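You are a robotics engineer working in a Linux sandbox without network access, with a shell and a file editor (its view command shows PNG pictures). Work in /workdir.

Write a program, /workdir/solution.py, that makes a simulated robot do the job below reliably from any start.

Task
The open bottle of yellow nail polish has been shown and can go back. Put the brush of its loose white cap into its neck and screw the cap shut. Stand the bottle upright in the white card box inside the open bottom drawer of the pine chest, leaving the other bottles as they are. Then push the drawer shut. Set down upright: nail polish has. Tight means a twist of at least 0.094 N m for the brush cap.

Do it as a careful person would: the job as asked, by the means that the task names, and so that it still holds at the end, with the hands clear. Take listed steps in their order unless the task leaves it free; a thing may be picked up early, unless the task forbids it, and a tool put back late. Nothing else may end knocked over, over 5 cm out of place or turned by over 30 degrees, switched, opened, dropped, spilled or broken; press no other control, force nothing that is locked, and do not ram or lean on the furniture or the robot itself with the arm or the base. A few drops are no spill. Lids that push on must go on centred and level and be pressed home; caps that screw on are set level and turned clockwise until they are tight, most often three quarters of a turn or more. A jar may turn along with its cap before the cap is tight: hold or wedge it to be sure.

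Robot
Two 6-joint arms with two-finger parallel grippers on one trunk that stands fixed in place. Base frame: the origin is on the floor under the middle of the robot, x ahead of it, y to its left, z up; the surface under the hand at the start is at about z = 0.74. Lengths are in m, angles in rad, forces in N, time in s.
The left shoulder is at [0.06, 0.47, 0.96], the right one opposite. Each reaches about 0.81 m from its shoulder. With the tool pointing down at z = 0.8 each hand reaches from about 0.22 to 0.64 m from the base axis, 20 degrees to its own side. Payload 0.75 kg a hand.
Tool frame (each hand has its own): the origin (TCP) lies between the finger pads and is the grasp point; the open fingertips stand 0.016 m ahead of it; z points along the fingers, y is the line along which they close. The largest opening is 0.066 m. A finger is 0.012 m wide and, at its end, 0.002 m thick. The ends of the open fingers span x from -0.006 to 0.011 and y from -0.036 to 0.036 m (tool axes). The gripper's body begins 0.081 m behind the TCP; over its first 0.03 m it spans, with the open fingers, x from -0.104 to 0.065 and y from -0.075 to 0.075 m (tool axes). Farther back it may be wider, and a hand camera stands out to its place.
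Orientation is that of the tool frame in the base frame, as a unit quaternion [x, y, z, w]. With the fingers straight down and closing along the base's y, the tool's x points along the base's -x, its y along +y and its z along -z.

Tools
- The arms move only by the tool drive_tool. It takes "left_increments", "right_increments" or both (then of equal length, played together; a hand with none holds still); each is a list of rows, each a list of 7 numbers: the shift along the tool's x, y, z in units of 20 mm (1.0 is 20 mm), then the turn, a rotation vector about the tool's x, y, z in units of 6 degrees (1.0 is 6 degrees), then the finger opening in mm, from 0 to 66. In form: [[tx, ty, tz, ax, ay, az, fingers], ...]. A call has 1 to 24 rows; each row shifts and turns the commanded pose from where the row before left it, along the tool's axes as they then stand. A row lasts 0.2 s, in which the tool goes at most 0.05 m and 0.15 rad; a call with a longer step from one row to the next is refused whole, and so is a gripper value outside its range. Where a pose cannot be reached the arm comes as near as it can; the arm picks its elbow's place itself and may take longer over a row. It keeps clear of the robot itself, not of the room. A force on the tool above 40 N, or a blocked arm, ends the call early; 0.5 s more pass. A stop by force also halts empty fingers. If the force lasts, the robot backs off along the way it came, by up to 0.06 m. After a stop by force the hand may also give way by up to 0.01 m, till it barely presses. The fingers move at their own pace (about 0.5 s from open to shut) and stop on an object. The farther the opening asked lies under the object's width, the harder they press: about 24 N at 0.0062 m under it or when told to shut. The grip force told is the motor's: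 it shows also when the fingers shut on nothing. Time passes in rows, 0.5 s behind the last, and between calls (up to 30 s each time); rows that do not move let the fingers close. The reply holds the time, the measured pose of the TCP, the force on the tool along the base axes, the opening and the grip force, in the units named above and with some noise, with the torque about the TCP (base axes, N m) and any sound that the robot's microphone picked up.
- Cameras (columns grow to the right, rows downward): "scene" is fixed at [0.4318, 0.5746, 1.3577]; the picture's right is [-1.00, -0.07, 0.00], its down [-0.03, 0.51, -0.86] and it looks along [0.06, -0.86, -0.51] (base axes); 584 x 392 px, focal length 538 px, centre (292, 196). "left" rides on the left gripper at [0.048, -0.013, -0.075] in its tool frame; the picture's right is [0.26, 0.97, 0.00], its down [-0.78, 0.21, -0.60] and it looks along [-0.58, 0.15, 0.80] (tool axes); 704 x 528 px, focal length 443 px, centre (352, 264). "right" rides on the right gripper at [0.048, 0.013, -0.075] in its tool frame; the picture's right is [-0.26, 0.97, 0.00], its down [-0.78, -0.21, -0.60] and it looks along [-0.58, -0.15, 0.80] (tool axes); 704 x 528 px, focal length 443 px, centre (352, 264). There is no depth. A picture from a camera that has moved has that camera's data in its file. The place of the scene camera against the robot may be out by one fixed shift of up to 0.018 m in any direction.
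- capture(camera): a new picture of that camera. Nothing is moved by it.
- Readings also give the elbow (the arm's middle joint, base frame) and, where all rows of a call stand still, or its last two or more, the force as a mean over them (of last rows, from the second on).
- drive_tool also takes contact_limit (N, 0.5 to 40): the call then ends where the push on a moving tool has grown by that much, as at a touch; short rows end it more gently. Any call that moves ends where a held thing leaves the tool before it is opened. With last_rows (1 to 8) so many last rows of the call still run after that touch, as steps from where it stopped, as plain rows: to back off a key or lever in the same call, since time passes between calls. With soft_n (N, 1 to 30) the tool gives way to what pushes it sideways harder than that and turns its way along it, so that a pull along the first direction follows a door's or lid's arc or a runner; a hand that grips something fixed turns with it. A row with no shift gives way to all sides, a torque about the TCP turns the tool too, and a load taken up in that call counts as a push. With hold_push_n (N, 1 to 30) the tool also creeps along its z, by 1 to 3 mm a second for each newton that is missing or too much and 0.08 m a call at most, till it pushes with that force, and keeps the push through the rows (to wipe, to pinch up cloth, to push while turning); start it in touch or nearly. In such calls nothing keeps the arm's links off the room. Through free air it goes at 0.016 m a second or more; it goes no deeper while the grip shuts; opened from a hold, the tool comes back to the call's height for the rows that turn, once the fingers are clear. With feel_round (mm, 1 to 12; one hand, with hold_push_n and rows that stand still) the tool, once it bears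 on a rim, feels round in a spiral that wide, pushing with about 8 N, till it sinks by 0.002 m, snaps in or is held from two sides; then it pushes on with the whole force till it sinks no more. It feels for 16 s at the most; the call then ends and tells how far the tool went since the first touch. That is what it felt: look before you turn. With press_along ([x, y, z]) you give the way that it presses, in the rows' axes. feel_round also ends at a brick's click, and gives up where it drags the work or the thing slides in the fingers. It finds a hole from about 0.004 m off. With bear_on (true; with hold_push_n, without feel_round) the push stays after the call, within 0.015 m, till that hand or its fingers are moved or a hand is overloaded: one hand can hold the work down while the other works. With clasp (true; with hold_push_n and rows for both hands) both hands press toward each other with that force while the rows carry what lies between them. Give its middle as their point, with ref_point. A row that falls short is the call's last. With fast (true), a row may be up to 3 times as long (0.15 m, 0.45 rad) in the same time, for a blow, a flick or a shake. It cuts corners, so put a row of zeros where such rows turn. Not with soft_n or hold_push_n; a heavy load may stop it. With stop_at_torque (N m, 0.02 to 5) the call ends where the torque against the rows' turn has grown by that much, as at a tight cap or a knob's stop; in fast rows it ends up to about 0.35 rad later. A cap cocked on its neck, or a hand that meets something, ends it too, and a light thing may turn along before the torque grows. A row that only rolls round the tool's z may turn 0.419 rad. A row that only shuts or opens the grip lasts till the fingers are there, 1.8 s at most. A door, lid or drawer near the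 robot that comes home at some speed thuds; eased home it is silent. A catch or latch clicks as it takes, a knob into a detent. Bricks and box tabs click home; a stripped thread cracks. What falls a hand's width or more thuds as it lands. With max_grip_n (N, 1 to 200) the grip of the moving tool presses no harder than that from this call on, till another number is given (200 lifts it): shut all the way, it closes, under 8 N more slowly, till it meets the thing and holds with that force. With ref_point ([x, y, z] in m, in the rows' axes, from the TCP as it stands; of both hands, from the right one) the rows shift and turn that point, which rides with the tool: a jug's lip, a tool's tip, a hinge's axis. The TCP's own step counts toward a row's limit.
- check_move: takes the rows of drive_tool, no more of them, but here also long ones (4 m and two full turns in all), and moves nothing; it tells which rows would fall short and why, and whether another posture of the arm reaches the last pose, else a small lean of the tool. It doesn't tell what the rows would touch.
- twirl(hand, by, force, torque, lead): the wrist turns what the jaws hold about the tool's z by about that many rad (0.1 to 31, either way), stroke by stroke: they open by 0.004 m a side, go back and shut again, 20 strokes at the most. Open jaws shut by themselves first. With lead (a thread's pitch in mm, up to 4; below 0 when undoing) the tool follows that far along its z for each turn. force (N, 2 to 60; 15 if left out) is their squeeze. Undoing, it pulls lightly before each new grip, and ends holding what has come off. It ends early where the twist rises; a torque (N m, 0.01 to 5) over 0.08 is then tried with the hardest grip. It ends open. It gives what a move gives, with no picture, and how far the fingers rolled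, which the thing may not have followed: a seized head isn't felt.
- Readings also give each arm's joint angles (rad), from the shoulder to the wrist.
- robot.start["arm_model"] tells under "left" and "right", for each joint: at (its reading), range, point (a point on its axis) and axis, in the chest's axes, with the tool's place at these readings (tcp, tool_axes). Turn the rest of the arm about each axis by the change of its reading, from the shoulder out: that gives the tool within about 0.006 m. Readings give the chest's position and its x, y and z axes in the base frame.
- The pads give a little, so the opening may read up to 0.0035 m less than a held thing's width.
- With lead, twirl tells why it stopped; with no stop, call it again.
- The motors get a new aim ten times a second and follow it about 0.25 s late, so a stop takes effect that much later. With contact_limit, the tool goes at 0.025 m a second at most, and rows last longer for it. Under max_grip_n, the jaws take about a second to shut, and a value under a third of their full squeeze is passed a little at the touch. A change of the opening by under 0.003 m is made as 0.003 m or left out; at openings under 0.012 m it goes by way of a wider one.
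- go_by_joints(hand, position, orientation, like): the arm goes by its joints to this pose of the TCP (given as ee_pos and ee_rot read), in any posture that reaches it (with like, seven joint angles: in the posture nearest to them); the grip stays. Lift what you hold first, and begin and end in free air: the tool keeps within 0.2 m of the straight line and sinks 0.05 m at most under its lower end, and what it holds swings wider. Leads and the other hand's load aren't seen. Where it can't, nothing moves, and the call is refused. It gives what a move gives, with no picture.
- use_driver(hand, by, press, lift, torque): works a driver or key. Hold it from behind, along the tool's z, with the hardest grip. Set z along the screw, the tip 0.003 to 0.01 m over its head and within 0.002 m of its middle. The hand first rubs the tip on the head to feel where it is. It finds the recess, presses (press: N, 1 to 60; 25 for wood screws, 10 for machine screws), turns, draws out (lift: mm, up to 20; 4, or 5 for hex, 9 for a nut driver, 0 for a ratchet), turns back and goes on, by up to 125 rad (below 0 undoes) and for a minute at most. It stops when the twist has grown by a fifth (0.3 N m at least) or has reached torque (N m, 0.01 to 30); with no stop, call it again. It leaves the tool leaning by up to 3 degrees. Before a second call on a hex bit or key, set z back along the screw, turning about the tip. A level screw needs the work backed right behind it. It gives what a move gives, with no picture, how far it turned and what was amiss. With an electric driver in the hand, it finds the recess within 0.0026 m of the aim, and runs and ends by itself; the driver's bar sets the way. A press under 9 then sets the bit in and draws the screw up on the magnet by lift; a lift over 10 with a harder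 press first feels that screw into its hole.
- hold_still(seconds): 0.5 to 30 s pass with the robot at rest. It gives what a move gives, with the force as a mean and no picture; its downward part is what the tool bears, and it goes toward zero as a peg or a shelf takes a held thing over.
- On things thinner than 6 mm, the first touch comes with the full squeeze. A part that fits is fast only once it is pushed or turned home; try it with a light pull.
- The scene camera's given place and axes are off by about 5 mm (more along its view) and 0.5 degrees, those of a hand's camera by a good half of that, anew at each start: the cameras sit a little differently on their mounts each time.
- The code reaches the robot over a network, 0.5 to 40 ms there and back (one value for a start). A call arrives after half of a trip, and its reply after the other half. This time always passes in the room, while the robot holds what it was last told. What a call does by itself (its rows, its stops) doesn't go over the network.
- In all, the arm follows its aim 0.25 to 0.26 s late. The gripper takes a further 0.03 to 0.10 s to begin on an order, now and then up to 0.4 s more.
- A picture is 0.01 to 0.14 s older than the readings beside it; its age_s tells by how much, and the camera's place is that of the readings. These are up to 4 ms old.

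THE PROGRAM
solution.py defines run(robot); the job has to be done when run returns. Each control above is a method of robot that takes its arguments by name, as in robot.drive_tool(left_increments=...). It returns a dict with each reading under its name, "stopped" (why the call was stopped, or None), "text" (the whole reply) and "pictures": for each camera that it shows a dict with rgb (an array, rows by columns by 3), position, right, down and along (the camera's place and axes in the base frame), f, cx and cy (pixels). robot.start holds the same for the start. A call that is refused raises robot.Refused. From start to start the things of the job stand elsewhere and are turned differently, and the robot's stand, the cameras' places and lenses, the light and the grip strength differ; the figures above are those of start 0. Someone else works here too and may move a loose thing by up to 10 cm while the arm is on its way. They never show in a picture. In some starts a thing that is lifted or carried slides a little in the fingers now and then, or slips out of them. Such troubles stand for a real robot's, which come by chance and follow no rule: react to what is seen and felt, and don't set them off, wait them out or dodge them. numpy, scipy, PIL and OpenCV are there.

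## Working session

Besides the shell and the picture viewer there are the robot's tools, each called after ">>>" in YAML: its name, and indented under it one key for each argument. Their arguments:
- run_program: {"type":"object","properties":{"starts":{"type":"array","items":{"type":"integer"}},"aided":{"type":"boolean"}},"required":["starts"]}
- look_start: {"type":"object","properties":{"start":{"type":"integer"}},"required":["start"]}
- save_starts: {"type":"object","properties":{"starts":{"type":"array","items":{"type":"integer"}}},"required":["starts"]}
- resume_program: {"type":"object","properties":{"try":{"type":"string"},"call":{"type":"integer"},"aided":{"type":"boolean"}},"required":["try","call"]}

Start 0 reads:
clock: 0.0
left_ee_pos: [0.3535, 0.0222, 0.9835]
left_ee_rot: [0.001, 1.0, 0.006, -0.004]
left_ft_force: [0.9, -0.1, 0.8]
left_torque: [0.03, 0.05, 0.02]
left_grip_width: 0.066
left_grasp_force: 0.0
left_joint angles: [0.991, 0.709, 0.0, 0.747, 0.0, 1.702, 0.988]
left_elbow: [0.192, 0.2691, 1.149]
right_ee_pos: [0.3259, -0.262, 1.0559]
right_ee_rot: [-0.001, 1.0, -0.002, -0.003]
right_ft_force: [0.7, -0.3, 0.6]
right_torque: [0.05, 0.01, 0.02]
right_grip_width: 0.066
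right_grasp_force: 0.1
right_joint angles: [0.663, -0.068, 0.0, 1.663, 0.002, 1.553, 0.661]
right_elbow: [0.091, -0.4461, 1.2629]
chest position: [0.0001, 0.0001, 0.96]
chest axes: [[1.0, -0.0002, 0.0], [0.0002, 1.0, 0.0], [0.0, 0.0, 1.0]]
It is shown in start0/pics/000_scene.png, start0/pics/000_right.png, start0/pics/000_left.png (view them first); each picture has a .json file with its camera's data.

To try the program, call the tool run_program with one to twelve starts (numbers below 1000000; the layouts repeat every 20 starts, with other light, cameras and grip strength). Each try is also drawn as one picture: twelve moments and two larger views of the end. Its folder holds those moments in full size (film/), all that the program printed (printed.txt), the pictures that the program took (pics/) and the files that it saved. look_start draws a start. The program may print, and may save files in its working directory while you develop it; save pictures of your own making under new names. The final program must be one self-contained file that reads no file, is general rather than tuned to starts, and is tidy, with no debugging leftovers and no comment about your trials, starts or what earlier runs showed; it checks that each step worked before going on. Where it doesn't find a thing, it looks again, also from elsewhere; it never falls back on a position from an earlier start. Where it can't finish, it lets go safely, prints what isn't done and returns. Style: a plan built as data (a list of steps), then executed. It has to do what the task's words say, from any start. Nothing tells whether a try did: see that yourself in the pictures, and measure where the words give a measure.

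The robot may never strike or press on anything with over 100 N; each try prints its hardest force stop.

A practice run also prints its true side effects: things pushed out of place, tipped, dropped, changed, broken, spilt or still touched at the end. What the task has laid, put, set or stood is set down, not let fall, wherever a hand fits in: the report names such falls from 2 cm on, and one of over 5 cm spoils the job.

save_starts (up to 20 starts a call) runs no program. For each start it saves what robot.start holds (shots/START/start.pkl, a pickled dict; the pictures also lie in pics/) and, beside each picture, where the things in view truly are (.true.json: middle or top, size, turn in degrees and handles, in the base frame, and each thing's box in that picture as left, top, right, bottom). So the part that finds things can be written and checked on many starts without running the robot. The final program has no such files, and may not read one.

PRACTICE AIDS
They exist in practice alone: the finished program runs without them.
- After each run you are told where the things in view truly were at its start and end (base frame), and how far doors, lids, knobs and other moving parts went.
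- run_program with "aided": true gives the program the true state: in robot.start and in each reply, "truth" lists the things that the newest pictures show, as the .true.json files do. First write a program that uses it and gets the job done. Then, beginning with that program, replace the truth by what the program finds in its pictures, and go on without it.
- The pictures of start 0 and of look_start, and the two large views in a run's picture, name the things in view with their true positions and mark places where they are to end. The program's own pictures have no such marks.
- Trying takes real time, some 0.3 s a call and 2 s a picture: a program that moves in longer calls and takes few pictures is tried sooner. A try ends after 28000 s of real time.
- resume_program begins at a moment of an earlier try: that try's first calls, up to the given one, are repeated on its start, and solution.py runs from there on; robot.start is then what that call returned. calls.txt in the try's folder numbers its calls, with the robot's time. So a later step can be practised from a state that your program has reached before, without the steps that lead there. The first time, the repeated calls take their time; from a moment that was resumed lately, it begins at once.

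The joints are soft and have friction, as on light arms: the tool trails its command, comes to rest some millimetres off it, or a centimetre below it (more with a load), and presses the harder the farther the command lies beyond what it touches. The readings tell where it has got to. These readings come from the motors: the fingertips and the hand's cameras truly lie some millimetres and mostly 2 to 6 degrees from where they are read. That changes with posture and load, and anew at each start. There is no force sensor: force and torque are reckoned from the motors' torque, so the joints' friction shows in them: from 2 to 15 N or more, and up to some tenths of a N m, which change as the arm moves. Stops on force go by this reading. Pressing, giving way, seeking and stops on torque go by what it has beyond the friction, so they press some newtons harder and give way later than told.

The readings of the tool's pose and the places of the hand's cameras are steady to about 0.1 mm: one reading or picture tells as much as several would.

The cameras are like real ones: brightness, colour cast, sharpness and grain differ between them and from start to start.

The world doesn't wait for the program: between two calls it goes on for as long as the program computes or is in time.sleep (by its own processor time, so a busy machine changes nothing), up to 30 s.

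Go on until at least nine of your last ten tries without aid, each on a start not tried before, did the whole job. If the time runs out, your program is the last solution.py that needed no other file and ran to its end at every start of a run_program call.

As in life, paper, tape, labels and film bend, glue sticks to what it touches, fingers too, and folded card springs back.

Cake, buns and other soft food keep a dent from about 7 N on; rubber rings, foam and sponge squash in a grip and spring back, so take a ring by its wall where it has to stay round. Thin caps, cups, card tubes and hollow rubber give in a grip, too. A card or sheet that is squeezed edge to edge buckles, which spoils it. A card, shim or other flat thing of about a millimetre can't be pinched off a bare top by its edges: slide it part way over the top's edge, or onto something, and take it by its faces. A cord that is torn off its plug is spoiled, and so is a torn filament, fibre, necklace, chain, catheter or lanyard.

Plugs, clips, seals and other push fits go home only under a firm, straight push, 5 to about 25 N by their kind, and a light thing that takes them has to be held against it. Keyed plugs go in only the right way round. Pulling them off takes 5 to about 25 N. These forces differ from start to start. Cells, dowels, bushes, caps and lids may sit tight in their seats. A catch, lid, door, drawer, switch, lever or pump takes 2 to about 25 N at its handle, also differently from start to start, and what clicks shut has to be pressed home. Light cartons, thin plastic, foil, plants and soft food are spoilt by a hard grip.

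```bash
cd /workdir; ls -laR . | head -50; cat start0/pics/*.json; nproc; python3 -c "import sys,numpy,scipy,cv2;print(sys.version,numpy.__version__,scipy.__version__,cv2.__version__)"
```

```text
.:
total 16
drwxr-xr-x  4 agent agent 4096 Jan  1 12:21 .
drwxr-xr-x 22 root  root  4096 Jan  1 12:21 ..
drwxr-xr-x  2 agent agent 4096 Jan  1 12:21 pics
drwxr-xr-x  3 agent agent 4096 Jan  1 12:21 start0

./pics:
total 8
drwxr-xr-x 2 agent agent 4096 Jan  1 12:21 .
drwxr-xr-x 4 agent agent 4096 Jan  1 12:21 ..

./start0:
total 12
drwxr-xr-x 3 agent agent 4096 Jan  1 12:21 .
drwxr-xr-x 4 agent agent 4096 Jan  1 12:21 ..
drwxr-xr-x 2 agent agent 4096 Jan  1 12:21 pics

./start0/pics:
total 1332
drwxr-xr-x 2 agent agent   4096 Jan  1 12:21 .
drwxr-xr-x 3 agent agent   4096 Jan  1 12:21 ..
-rw-r--r-- 1 agent agent    198 Jan  1  1970 000_left.json
-rw-r--r-- 1 agent agent 421204 Jan  1  1970 000_left.png
-rw-r--r-- 1 agent agent    201 Jan  1  1970 000_right.json
-rw-r--r-- 1 agent agent 547862 Jan  1  1970 000_right.png
-rw-r--r-- 1 agent agent    199 Jan  1  1970 000_scene.json
-rw-r--r-- 1 agent agent 372600 Jan  1  1970 000_scene.png
{"position": [0.3061, 0.0084, 1.0589], "right": [-0.2551, 0.9668, 0.0127], "down": [0.7798, 0.1979, 0.5939], "along": [0.5717, 0.1614, -0.8044], "f": 443.2, "cx": 352.0, "cy": 264.0, "age_s": 0.122}{"position": [0.2772, -0.2497, 1.1306], "right": [0.2538, 0.9673, -0.0066], "down": [0.7794, -0.2005, 0.5937], "along": [0.5729, -0.1558, -0.8047], "f": 443.2, "cx": 352.0, "cy": 264.0, "age_s": 0.112}{"position": [0.4318, 0.5746, 1.3577], "right": [-0.9977, -0.0676, 0.0], "down": [-0.0342, 0.5051, -0.8624], "along": [0.0583, -0.8604, -0.5063], "f": 538.5, "cx": 292.0, "cy": 196.0, "age_s": 0.114}2
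3.13.15 (main, Aug  5 2026, 12:25:43) [GCC 15.3.0] 2.3.5 1.16.1 4.12.0
```

View /workdir/start0/pics/000_scene.png

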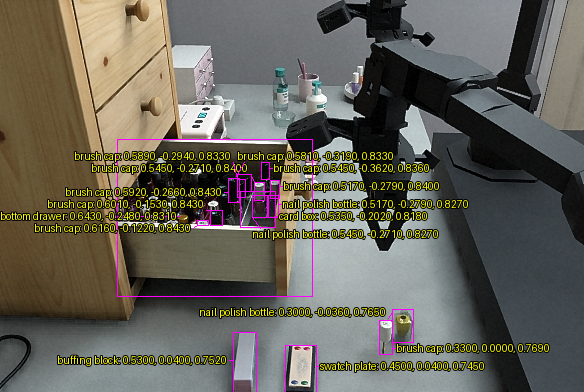

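View /workdir/start0/pics/000_right.png

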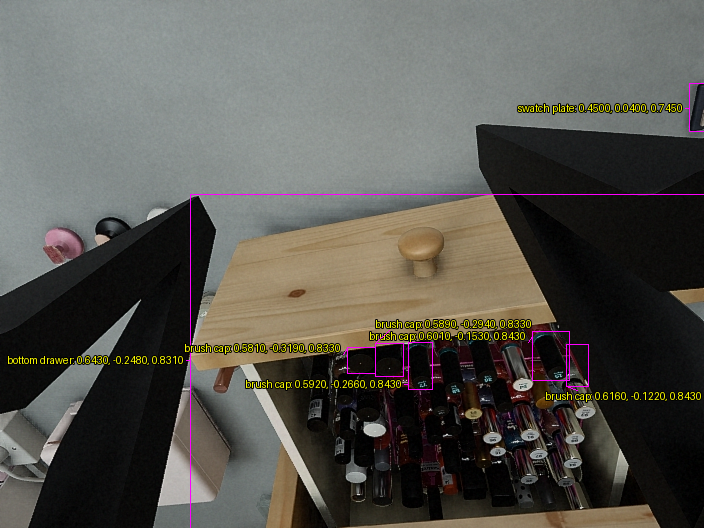

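View /workdir/start0/pics/000_left.png

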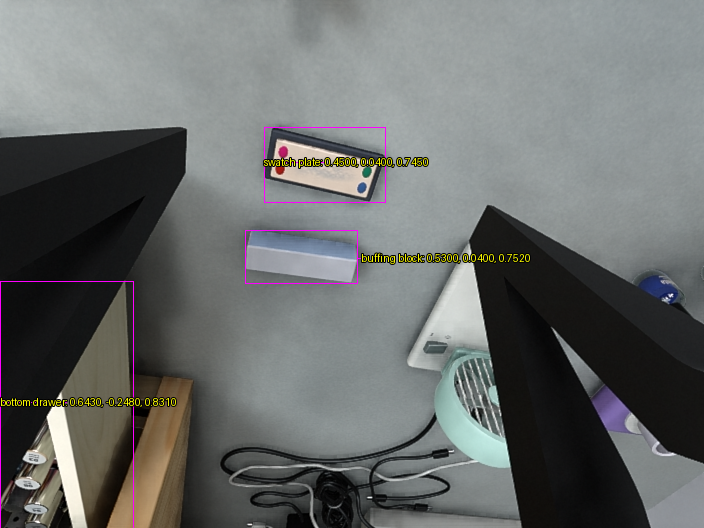

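>>> save_starts:
  starts: [0,1,2,3,4,5,6,7,8,9,10,11,12,13,14,15,16,17,18,19]

```text
shots/0: start.pkl, pics/000_scene.true.json, pics/000_right.true.json, pics/000_left.true.json
shots/1: start.pkl, pics/000_scene.true.json, pics/000_right.true.json, pics/000_left.true.json
shots/2: start.pkl, pics/000_scene.true.json, pics/000_right.true.json, pics/000_left.true.json
shots/3: start.pkl, pics/000_scene.true.json, pics/000_right.true.json, pics/000_left.true.json
shots/4: start.pkl, pics/000_scene.true.json, pics/000_right.true.json, pics/000_left.true.json
shots/5: start.pkl, pics/000_scene.true.json, pics/000_right.true.json, pics/000_left.true.json
shots/6: start.pkl, pics/000_scene.true.json, pics/000_right.true.json, pics/000_left.true.json
shots/7: start.pkl, pics/000_scene.true.json, pics/000_right.true.json, pics/000_left.true.json
shots/8: start.pkl, pics/000_scene.true.json, pics/000_right.true.json, pics/000_left.true.json
shots/9: start.pkl, pics/000_scene.true.json, pics/000_right.true.json, pics/000_left.true.json
shots/10: start.pkl, pics/000_scene.true.json, pics/000_right.true.json, pics/000_left.true.json
shots/11: start.pkl, pics/000_scene.true.json, pics/000_right.true.json, pics/000_left.true.json
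shots/12: start.pkl, pics/000_scene.true.json, pics/000_right.true.json, pics/000_left.true.json
shots/13: start.pkl, pics/000_scene.true.json, pics/000_right.true.json, pics/000_left.true.json
shots/14: start.pkl, pics/000_scene.true.json, pics/000_right.true.json, pics/000_left.true.json
shots/15: start.pkl, pics/000_scene.true.json, pics/000_right.true.json, pics/000_left.true.json
shots/16: start.pkl, pics/000_scene.true.json, pics/000_right.true.json, pics/000_left.true.json
shots/17: start.pkl, pics/000_scene.true.json, pics/000_right.true.json, pics/000_left.true.json
shots/18: start.pkl, pics/000_scene.true.json, pics/000_right.true.json, pics/000_left.true.json
shots/19: start.pkl, pics/000_scene.true.json, pics/000_right.true.json, pics/000_left.true.json
```

```bash
cd /workdir; ls -R shots | head -40; cat shots/0/pics/*.true.json | head -c 9000
```

```text
shots:
0
1
10
11
12
13
14
15
16
17
18
19
2
3
4
5
6
7
8
9

shots/0:
pics
start.pkl

shots/0/pics:
000_left.json
000_left.png
000_left.true.json
000_right.json
000_right.png
000_right.true.json
000_scene.json
000_scene.png
000_scene.true.json

shots/1:
pics
start.pkl
{"time_s": 0.0, "things": [{"name": "nail polish bottle", "centre": [0.3, -0.036, 0.765], "size": [0.026, 0.026, 0.05], "yaw": 10.0, "tilt": 0, "foot_top_z": [0.74, 0.79]}, {"name": "bottom drawer", "centre": [0.643, -0.248, 0.831], "handles": [[0.455, -0.248, 0.87]], "moves": "slides", "axis": [-1.0, 0.0, 0.0], "now": 0.253, "shut_open": [0.0, 0.27], "box": [0, 281, 133, 528]}, {"name": "brush cap", "centre": [0.33, 0.0, 0.769], "size": [0.018, 0.018, 0.058], "yaw": -90.0, "tilt": 0, "foot_top_z": [0.74, 0.798]}, {"name": "swatch plate", "centre": [0.45, 0.04, 0.745], "size": [0.085, 0.04, 0.01], "yaw": -90.0, "tilt": 0, "foot_top_z": [0.74, 0.75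], "box": [264, 127, 385, 202]}, {"name": "brush cap", "centre": [0.517, -0.279, 0.84], "size": [0.018, 0.018, 0.058], "yaw": -94.0, "tilt": 0, "foot_top_z": [0.811, 0.869]}, {"name": "buffing block", "centre": [0.53, 0.04, 0.752], "size": [0.09, 0.025, 0.025], "yaw": -86.0, "tilt": 0, "foot_top_z": [0.74, 0.765], "box": [245, 230, 357, 283]}, {"name": "brush cap", "centre": [0.545, -0.271, 0.84], "size": [0.018, 0.018, 0.058], "yaw": -94.0, "tilt": 0, "foot_top_z": [0.811, 0.869]}, {"name": "nail polish bottle", "centre": [0.517, -0.279, 0.827], "size": [0.026, 0.026, 0.05], "yaw": -94.0, "tilt": 0, "foot_top_z": [0.802, 0.852]}, {"name": "brush cap", "centre": [0.545, -0.362, 0.836], "size": [0.017, 0.017, 0.059], "yaw": -60.0, "tilt": 0, "foot_top_z": [0.807, 0.866]}, {"name": "nail polish bottle", "centre": [0.545, -0.271, 0.827], "size": [0.026, 0.026, 0.05], "yaw": -94.0, "tilt": 0, "foot_top_z": [0.802, 0.852]}, {"name": "brush cap", "centre": [0.616, -0.122, 0.843], "size": [0.018, 0.018, 0.072], "yaw": -70.0, "tilt": 0, "foot_top_z": [0.807, 0.879]}, {"name": "card box", "centre": [0.535, -0.202, 0.818], "size": [0.196, 0.062, 0.036], "yaw": -93.0, "tilt": 0, "foot_top_z": [0.8, 0.836]}, {"name": "brush cap", "centre": [0.601, -0.153, 0.843], "size": [0.018, 0.018, 0.072], "yaw": -105.0, "tilt": 0, "foot_top_z": [0.807, 0.879]}, {"name": "brush cap", "centre": [0.592, -0.266, 0.843], "size": [0.018, 0.018, 0.072], "yaw": -98.0, "tilt": 0, "foot_top_z": [0.807, 0.879]}, {"name": "brush cap", "centre": [0.581, -0.319, 0.833], "size": [0.025, 0.026, 0.051], "yaw": -120.0, "tilt": 0, "foot_top_z": [0.807, 0.858]}, {"name": "brush cap", "centre": [0.589, -0.294, 0.833], "size": [0.025, 0.026, 0.053], "yaw": -50.0, "tilt": 0, "foot_top_z": [0.807, 0.86]}]}{"time_s": 0.0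, "things": [{"name": "nail polish bottle", "centre": [0.3, -0.036, 0.765], "size": [0.026, 0.026, 0.05], "yaw": 10.0, "tilt": 0, "foot_top_z": [0.74, 0.79]}, {"name": "bottom drawer", "centre": [0.643, -0.248, 0.831], "handles": [[0.455, -0.248, 0.87]], "moves": "slides", "axis": [-1.0, 0.0, 0.0], "now": 0.253, "shut_open": [0.0, 0.27], "box": [190, 194, 704, 528]}, {"name": "brush cap", "centre": [0.33, 0.0, 0.769], "size": [0.018, 0.018, 0.058], "yaw": -90.0, "tilt": 0, "foot_top_z": [0.74, 0.798]}, {"name": "swatch plate", "centre": [0.45, 0.04, 0.745], "size": [0.085, 0.04, 0.01], "yaw": -90.0, "tilt": 0, "foot_top_z": [0.74, 0.75], "box": [689, 83, 704, 131]}, {"name": "brush cap", "centre": [0.517, -0.279, 0.84], "size": [0.018, 0.018, 0.058], "yaw": -94.0, "tilt": 0, "foot_top_z": [0.811, 0.869]}, {"name": "buffing block", "centre": [0.53, 0.04, 0.752], "size": [0.09, 0.025, 0.025], "yaw": -86.0, "tilt": 0, "foot_top_z": [0.74, 0.765]}, {"name": "brush cap", "centre": [0.545, -0.271, 0.84], "size": [0.018, 0.018, 0.058], "yaw": -94.0, "tilt": 0, "foot_top_z": [0.811, 0.869]}, {"name": "nail polish bottle", "centre": [0.517, -0.279, 0.827], "size": [0.026, 0.026, 0.05], "yaw": -94.0, "tilt": 0, "foot_top_z": [0.802, 0.852]}, {"name": "brush cap", "centre": [0.545, -0.362, 0.836], "size": [0.017, 0.017, 0.059], "yaw": -60.0, "tilt": 0, "foot_top_z": [0.807, 0.866]}, {"name": "nail polish bottle", "centre": [0.545, -0.271, 0.827], "size": [0.026, 0.026, 0.05], "yaw": -94.0, "tilt": 0, "foot_top_z": [0.802, 0.852]}, {"name": "brush cap", "centre": [0.616, -0.122, 0.843], "size": [0.018, 0.018, 0.072], "yaw": -70.0, "tilt": 0, "foot_top_z": [0.807, 0.879], "box": [566, 344, 588, 386]}, {"name": "card box", "centre": [0.535, -0.202, 0.818], "size": [0.196, 0.062, 0.036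], "yaw": -93.0, "tilt": 0, "foot_top_z": [0.8, 0.836]}, {"name": "brush cap", "centre": [0.601, -0.153, 0.843], "size": [0.018, 0.018, 0.072], "yaw": -105.0, "tilt": 0, "foot_top_z": [0.807, 0.879], "box": [532, 331, 569, 380]}, {"name": "brush cap", "centre": [0.592, -0.266, 0.843], "size": [0.018, 0.018, 0.072], "yaw": -98.0, "tilt": 0, "foot_top_z": [0.807, 0.879], "box": [408, 342, 432, 389]}, {"name": "brush cap", "centre": [0.581, -0.319, 0.833], "size": [0.025, 0.026, 0.051], "yaw": -120.0, "tilt": 0, "foot_top_z": [0.807, 0.858], "box": [347, 347, 375, 373]}, {"name": "brush cap", "centre": [0.589, -0.294, 0.833], "size": [0.025, 0.026, 0.053], "yaw": -50.0, "tilt": 0, "foot_top_z": [0.807, 0.86], "box": [375, 343, 403, 376]}]}{"time_s": 0.0, "things": [{"name": "nail polish bottle", "centre": [0.3, -0.036, 0.765], "size": [0.026, 0.026, 0.05], "yaw": 10.0, "tilt": 0, "foot_top_z": [0.74, 0.79], "box": [392, 309, 413, 342]}, {"name": "bottom drawer", "centre": [0.643, -0.248, 0.831], "handles": [[0.455, -0.248, 0.87]], "moves": "slides", "axis": [-1.0, 0.0, 0.0], "now": 0.253, "shut_open": [0.0, 0.27], "box": [117, 139, 312, 296]}, {"name": "brush cap", "centre": [0.33, 0.0, 0.769], "size": [0.018, 0.018, 0.058], "yaw": -90.0, "tilt": 0, "foot_top_z": [0.74, 0.798], "box": [379, 320, 392, 354]}, {"name": "swatch plate", "centre": [0.45, 0.04, 0.745], "size": [0.085, 0.04, 0.01], "yaw": -90.0, "tilt": 0, "foot_top_z": [0.74, 0.75], "box": [285, 345, 316, 392]}, {"name": "brush cap", "centre": [0.517, -0.279, 0.84], "size": [0.018, 0.018, 0.058], "yaw": -94.0, "tilt": 0, "foot_top_z": [0.811, 0.869], "box": [270, 180, 279, 198]}, {"name": "buffing block", "centre": [0.53, 0.04, 0.752], "size": [0.09, 0.025, 0.025], "yaw": -86.0, "tilt": 0, "foot_top_z": [0.74, 0.765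], "box": [233, 332, 256, 392]}, {"name": "brush cap", "centre": [0.545, -0.271, 0.84], "size": [0.018, 0.018, 0.058], "yaw": -94.0, "tilt": 0, "foot_top_z": [0.811, 0.869], "box": [254, 182, 264, 200]}, {"name": "nail polish bottle", "centre": [0.517, -0.279, 0.827], "size": [0.026, 0.026, 0.05], "yaw": -94.0, "tilt": 0, "foot_top_z": [0.802, 0.852], "box": [267, 195, 278, 217]}, {"name": "brush cap", "centre": [0.545, -0.362, 0.836], "size": [0.017, 0.017, 0.059], "yaw": -60.0, "tilt": 0, "foot_top_z": [0.807, 0.866], "box": [261, 162, 269, 179]}, {"name": "nail polish bottle", "centre": [0.545, -0.271, 0.827], "size": [0.026, 0.026, 0.05], "yaw": -94.0, "tilt": 0, "foot_top_z": [0.802, 0.852], "box": [252, 195, 268, 217]}, {"name": "brush cap", "centre": [0.616, -0.122, 0.843], "size": [0.018, 0.018, 0.072], "yaw": -70.0, "tilt": 0, "foot_top_z": [0.807, 0.879], "box": [197, 220, 208, 225]}, {"name": "card box", "centre": [0.535, -0.202, 0.818], "size": [0.196, 0.062, 0.036], "yaw": -93.0, "tilt": 0, "foot_top_z": [0.8, 0.836], "box": [240, 191, 275, 227]}, {"name": "brush cap", "centre": [0.601, -0.153, 0.843], "size": [0.018, 0.018, 0.072], "yaw": -105.0, "tilt": 0, "foot_top_z": [0.807, 0.879], "box": [210, 210, 222, 225]}, {"name": "brush cap", "centre": [0.592, -0.266, 0.843], "size": [0.018, 0.018, 0.072], "yaw": -98.0, "tilt": 0, "foot_top_z": [0.807, 0.879], "box": [228, 178, 239, 202]}, {"name": "brush cap", "centre": [0.581, -0.319, 0.833], "size": [0.025, 0.026, 0.051], "yaw": -120.0, "tilt": 0, "foot_top_z": [0.807, 0.858], "box": [237, 174, 251, 191]}, {"name": "brush cap", "centre": [0.589, -0.294, 0.833], "size": [0.025, 0.026, 0.053], "yaw": -50.0, "tilt": 0, "foot_top_z": [0.807, 0.86], "box": [237, 179, 245, 197]}]}
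```

```bash
cd /workdir; cat > summ.py <<'E'
import json,pickle,numpy as np
np.set_printoptions(precision=3,suppress=True,linewidth=200)
for s in range(20):
    st=pickle.load(open(f'shots/{s}/start.pkl','rb'))
    if s==0:
        print(st.keys()); print(st['arm_model']); print(st['text']); print({k:type(v) for k,v in st['pictures']['scene'].items()})
    t=json.load(open(f'shots/{s}/pics/000_scene.true.json'))['things']
    print('==',s,'L',np.array(st['left_ee_pos']),np.array(st['left_ee_rot']),'R',np.array(st['right_ee_pos']),np.array(st['right_ee_rot']),'cam',np.array(st['pictures']['scene']['position']),np.array(st['pictures']['scene']['along']),st['pictures']['scene']['f'],st['pictures']['left']['f'], 'chest', st.get('chest position'))
    for o in t:
        if o['name'] in('bottom drawer',): print('   ',o['name'],o['centre'],o['handles'],o['axis'],o['now'],o['shut_open'])
        elif o['name']=='brush cap' and o['foot_top_z'][0]>0.78 and o['size'][2]!=0.058: pass
        else: print('   ',o['name'],o['centre'],o['size'],o['yaw'],o['tilt'],o['foot_top_z'],o.get('box'))
E
python3 summ.py
```

```text
dict_keys(['stopped', 'text', 'clock', 'left_ee_pos', 'left_ee_rot', 'left_ft_force', 'left_torque', 'left_grip_width', 'left_grasp_force', 'left_joint angles', 'left_elbow', 'right_ee_pos', 'right_ee_rot', 'right_ft_force', 'right_torque', 'right_grip_width', 'right_grasp_force', 'right_joint angles', 'right_elbow', 'chest position', 'chest axes', 'pictures', 'arm_model'])
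{'left': {'at': [0.99065, 0.7086, 0.0, 0.74752, 0.00017, 1.701, 0.98873], 'range': [[-3.05433, 3.05433], [-1.81514, 1.22173], [0.0, 0.0], [0.03491, 3.10669], [-3.05433, 3.05433], [-1.8326, 2.19911], [-3.05433, 3.05433]], 'point': [[0.06, 0.47, -0.0481], [0.06, 0.47, 0.0], [0.06, 0.47, 0.0], [0.1918, 0.2689, 0.189], [0.3007, 0.1027, 0.2119], [0.3552, 0.0196, 0.2233], [0.3542, 0.021, 0.1186]], 'axis': [[0.0, 0.0, -1.0], [0.8364, 0.5481, 0.0], [0.0, 0.0, 0.0], [0.8364, 0.5481, 0.0], [-0.5445, 0.8309, -0.1143], [0.8364, 0.5481, -0.0001], [0.0087, -0.0131, 0.9999]], 'slides': [False, False, False, False, False, False, False], 'tcp': [0.3535, 0.0222, 0.0236], 'tool_axes': [[-1.0, 0.0012, 0.0079], [0.0013, 0.9999, 0.013], [-0.0079, 0.0131, -0.9999]]}, 'right': {'at': [0.6634, -0.06737, 0.0, 1.66365, 0.0014, 1.55334, 0.66078], 'range': [[-3.05433, 3.05433], [-1.81514, 1.22173], [0.0, 0.0], [0.03491, 3.10669], [-3.05433, 3.05433], [-1.8326, 2.19911], [-3.05433, 3.05433]], 'point': [[0.06, -0.47, -0.048], [0.06, -0.47, 0.0], [0.06, -0.47, 0.0], [0.0909, -0.4458, 0.3033], [0.2484, -0.3227, 0.2982], [0.3272, -0.2612, 0.2957], [0.3264, -0.2616, 0.191]], 'axis': [[0.0, 0.0, 1.0], [-0.6158, 0.7879, 0.0], [0.0, 0.0, 0.0], [-0.6158, 0.7879, 0.0], [0.7876, 0.6156, -0.0254], [-0.6158, 0.7879, 0.0015], [-0.0072, -0.0038, -1.0]], 'slides': [False, False, False, False, False, False, False], 'tcp': [0.3258, -0.2619, 0.096], 'tool_axes': [[-1.0, -0.0017, 0.0064], [-0.0018, 1.0, -0.0038], [-0.0064, -0.0038, -1.0]]}}
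clock: 0.0
left_ee_pos: [0.3535, 0.0222, 0.9835]
left_ee_rot: [0.001, 1.0, 0.006, -0.004]
left_ft_force: [0.9, -0.1, 0.8]
left_torque: [0.03, 0.05, 0.02]
left_grip_width: 0.066
left_grasp_force: 0.0
left_joint angles: [0.991, 0.709, 0.0, 0.747, 0.0, 1.702, 0.988]
left_elbow: [0.192, 0.2691, 1.149]
right_ee_pos: [0.3259, -0.262, 1.0559]
right_ee_rot: [-0.001, 1.0, -0.002, -0.003]
right_ft_force: [0.7, -0.3, 0.6]
right_torque: [0.05, 0.01, 0.02]
right_grip_width: 0.066
right_grasp_force: 0.1
right_joint angles: [0.663, -0.068, 0.0, 1.663, 0.002, 1.553, 0.661]
right_elbow: [0.091, -0.4461, 1.2629]
chest position: [0.0001, 0.0001, 0.96]
chest axes: [[1.0, -0.0002, 0.0], [0.0002, 1.0, 0.0], [0.0, 0.0, 1.0]]
{'position': <class 'numpy.ndarray'>, 'right': <class 'numpy.ndarray'>, 'down': <class 'numpy.ndarray'>, 'along': <class 'numpy.ndarray'>, 'f': <class 'float'>, 'cx': <class 'float'>, 'cy': <class 'float'>, 'age_s': <class 'float'>, 'rgb': <class 'numpy.ndarray'>}
== 0 L [0.353 0.022 0.984] [ 0.001  1.     0.006 -0.004] R [ 0.326 -0.262  1.056] [-0.001  1.    -0.002 -0.003] cam [0.432 0.575 1.358] [ 0.058 -0.86  -0.506] 538.5 443.2 chest [0.0001, 0.0001, 0.96]
    nail polish bottle [0.3, -0.036, 0.765] [0.026, 0.026, 0.05] 10.0 0 [0.74, 0.79] [392, 309, 413, 342]
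    bottom drawer [0.643, -0.248, 0.831] [[0.455, -0.248, 0.87]] [-1.0, 0.0, 0.0] 0.253 [0.0, 0.27]
    brush cap [0.33, 0.0, 0.769] [0.018, 0.018, 0.058] -90.0 0 [0.74, 0.798] [379, 320, 392, 354]
    swatch plate [0.45, 0.04, 0.745] [0.085, 0.04, 0.01] -90.0 0 [0.74, 0.75] [285, 345, 316, 392]
    brush cap [0.517, -0.279, 0.84] [0.018, 0.018, 0.058] -94.0 0 [0.811, 0.869] [270, 180, 279, 198]
    buffing block [0.53, 0.04, 0.752] [0.09, 0.025, 0.025] -86.0 0 [0.74, 0.765] [233, 332, 256, 392]
    brush cap [0.545, -0.271, 0.84] [0.018, 0.018, 0.058] -94.0 0 [0.811, 0.869] [254, 182, 264, 200]
    nail polish bottle [0.517, -0.279, 0.827] [0.026, 0.026, 0.05] -94.0 0 [0.802, 0.852] [267, 195, 278, 217]
    nail polish bottle [0.545, -0.271, 0.827] [0.026, 0.026, 0.05] -94.0 0 [0.802, 0.852] [252, 195, 268, 217]
    card box [0.535, -0.202, 0.818] [0.196, 0.062, 0.036] -93.0 0 [0.8, 0.836] [240, 191, 275, 227]
== 1 L [0.347 0.069 0.985] [ 0.001  1.     0.005 -0.003] R [ 0.321 -0.269  1.095] [ 0.001  1.    -0.003 -0.004] cam [ 0.704 -0.466  1.633] [-0.346  0.437 -0.83 ] 414.1 443.2 chest [-0.0001, -0.0001, 0.9599]
    nail polish bottle [0.233, -0.009, 0.765] [0.026, 0.026, 0.05] 99.0 0 [0.74, 0.79] [254, 163, 267, 181]Traceback (most recent call last):
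  File "/workdir/summ.py", line 12, in <module>
    else: print('   ',o['name'],o['centre'],o['size'],o['yaw'],o['tilt'],o['foot_top_z'],o.get('box'))
                                ~^^^^^^^^^^
KeyError: 'centre'
```

```bash
cd /workdir; mkdir -p v; python3 -c "
from PIL import Image
for k in range(2):
  W=Image.new('RGB',(584*3,392*4))
  for i in range(10):
    s=k*10+i
    W.paste(Image.open(f'shots/{s}/pics/000_scene.png'),(584*(i%3),392*(i//3)))
  W.save(f'v/scenes{k}.png')
"
```

```text
(no output)
```

```bash
cd /workdir; sed -i "s/else: print('   ',o\['name'\],o\['centre'\]/elif 'centre' not in o: print('   ',o)\n        else: print('   ',o['name'],o['centre']/; s/print(st.keys()).*/pass/" summ.py; python3 summ.py | grep -v -e swatch -e buffing
```

```text
== 0 L [0.353 0.022 0.984] [ 0.001  1.     0.006 -0.004] R [ 0.326 -0.262  1.056] [-0.001  1.    -0.002 -0.003] cam [0.432 0.575 1.358] [ 0.058 -0.86  -0.506] 538.5 443.2 chest [0.0001, 0.0001, 0.96]
    nail polish bottle [0.3, -0.036, 0.765] [0.026, 0.026, 0.05] 10.0 0 [0.74, 0.79] [392, 309, 413, 342]
    bottom drawer [0.643, -0.248, 0.831] [[0.455, -0.248, 0.87]] [-1.0, 0.0, 0.0] 0.253 [0.0, 0.27]
    brush cap [0.33, 0.0, 0.769] [0.018, 0.018, 0.058] -90.0 0 [0.74, 0.798] [379, 320, 392, 354]
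    brush cap [0.517, -0.279, 0.84] [0.018, 0.018, 0.058] -94.0 0 [0.811, 0.869] [270, 180, 279, 198]
    brush cap [0.545, -0.271, 0.84] [0.018, 0.018, 0.058] -94.0 0 [0.811, 0.869] [254, 182, 264, 200]
    nail polish bottle [0.517, -0.279, 0.827] [0.026, 0.026, 0.05] -94.0 0 [0.802, 0.852] [267, 195, 278, 217]
    nail polish bottle [0.545, -0.271, 0.827] [0.026, 0.026, 0.05] -94.0 0 [0.802, 0.852] [252, 195, 268, 217]
    card box [0.535, -0.202, 0.818] [0.196, 0.062, 0.036] -93.0 0 [0.8, 0.836] [240, 191, 275, 227]
== 1 L [0.347 0.069 0.985] [ 0.001  1.     0.005 -0.003] R [ 0.321 -0.269  1.095] [ 0.001  1.    -0.003 -0.004] cam [ 0.704 -0.466  1.633] [-0.346  0.437 -0.83 ] 414.1 443.2 chest [-0.0001, -0.0001, 0.9599]
    nail polish bottle [0.233, -0.009, 0.765] [0.026, 0.026, 0.05] 99.0 0 [0.74, 0.79] [254, 163, 267, 181]
    {'name': 'white card box', 'top': [0.535, -0.202, 0.802], 'size': [0.186, 0.054], 'yaw': -93.0}
    bottom drawer [0.643, -0.248, 0.831] [[0.455, -0.248, 0.87]] [-1.0, 0.0, 0.0] 0.253 [0.0, 0.27]
    brush cap [0.33, 0.0, 0.769] [0.018, 0.018, 0.058] -90.0 0 [0.74, 0.798] [288, 177, 295, 194]
    brush cap [0.552, -0.125, 0.84] [0.018, 0.018, 0.058] -94.0 0 [0.811, 0.869] [333, 251, 343, 264]
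    brush cap [0.517, -0.279, 0.84] [0.018, 0.018, 0.058] -94.0 0 [0.811, 0.869] [271, 298, 281, 311]
    nail polish bottle [0.552, -0.125, 0.827] [0.026, 0.026, 0.05] -94.0 0 [0.802, 0.852] [328, 258, 345, 274]
    brush cap [0.545, -0.271, 0.84] [0.018, 0.018, 0.058] -94.0 0 [0.811, 0.869] [286, 303, 295, 317]
    nail polish bottle [0.517, -0.279, 0.827] [0.026, 0.026, 0.05] -94.0 0 [0.802, 0.852] [268, 304, 285, 321]Traceback (most recent call last):
  File "/workdir/summ.py", line 13, in <module>
    else: print('   ',o['name'],o['centre'],o['size'],o['yaw'],o['tilt'],o['foot_top_z'],o.get('box'))
                                            ~^^^^^^^^
KeyError: 'size'
```

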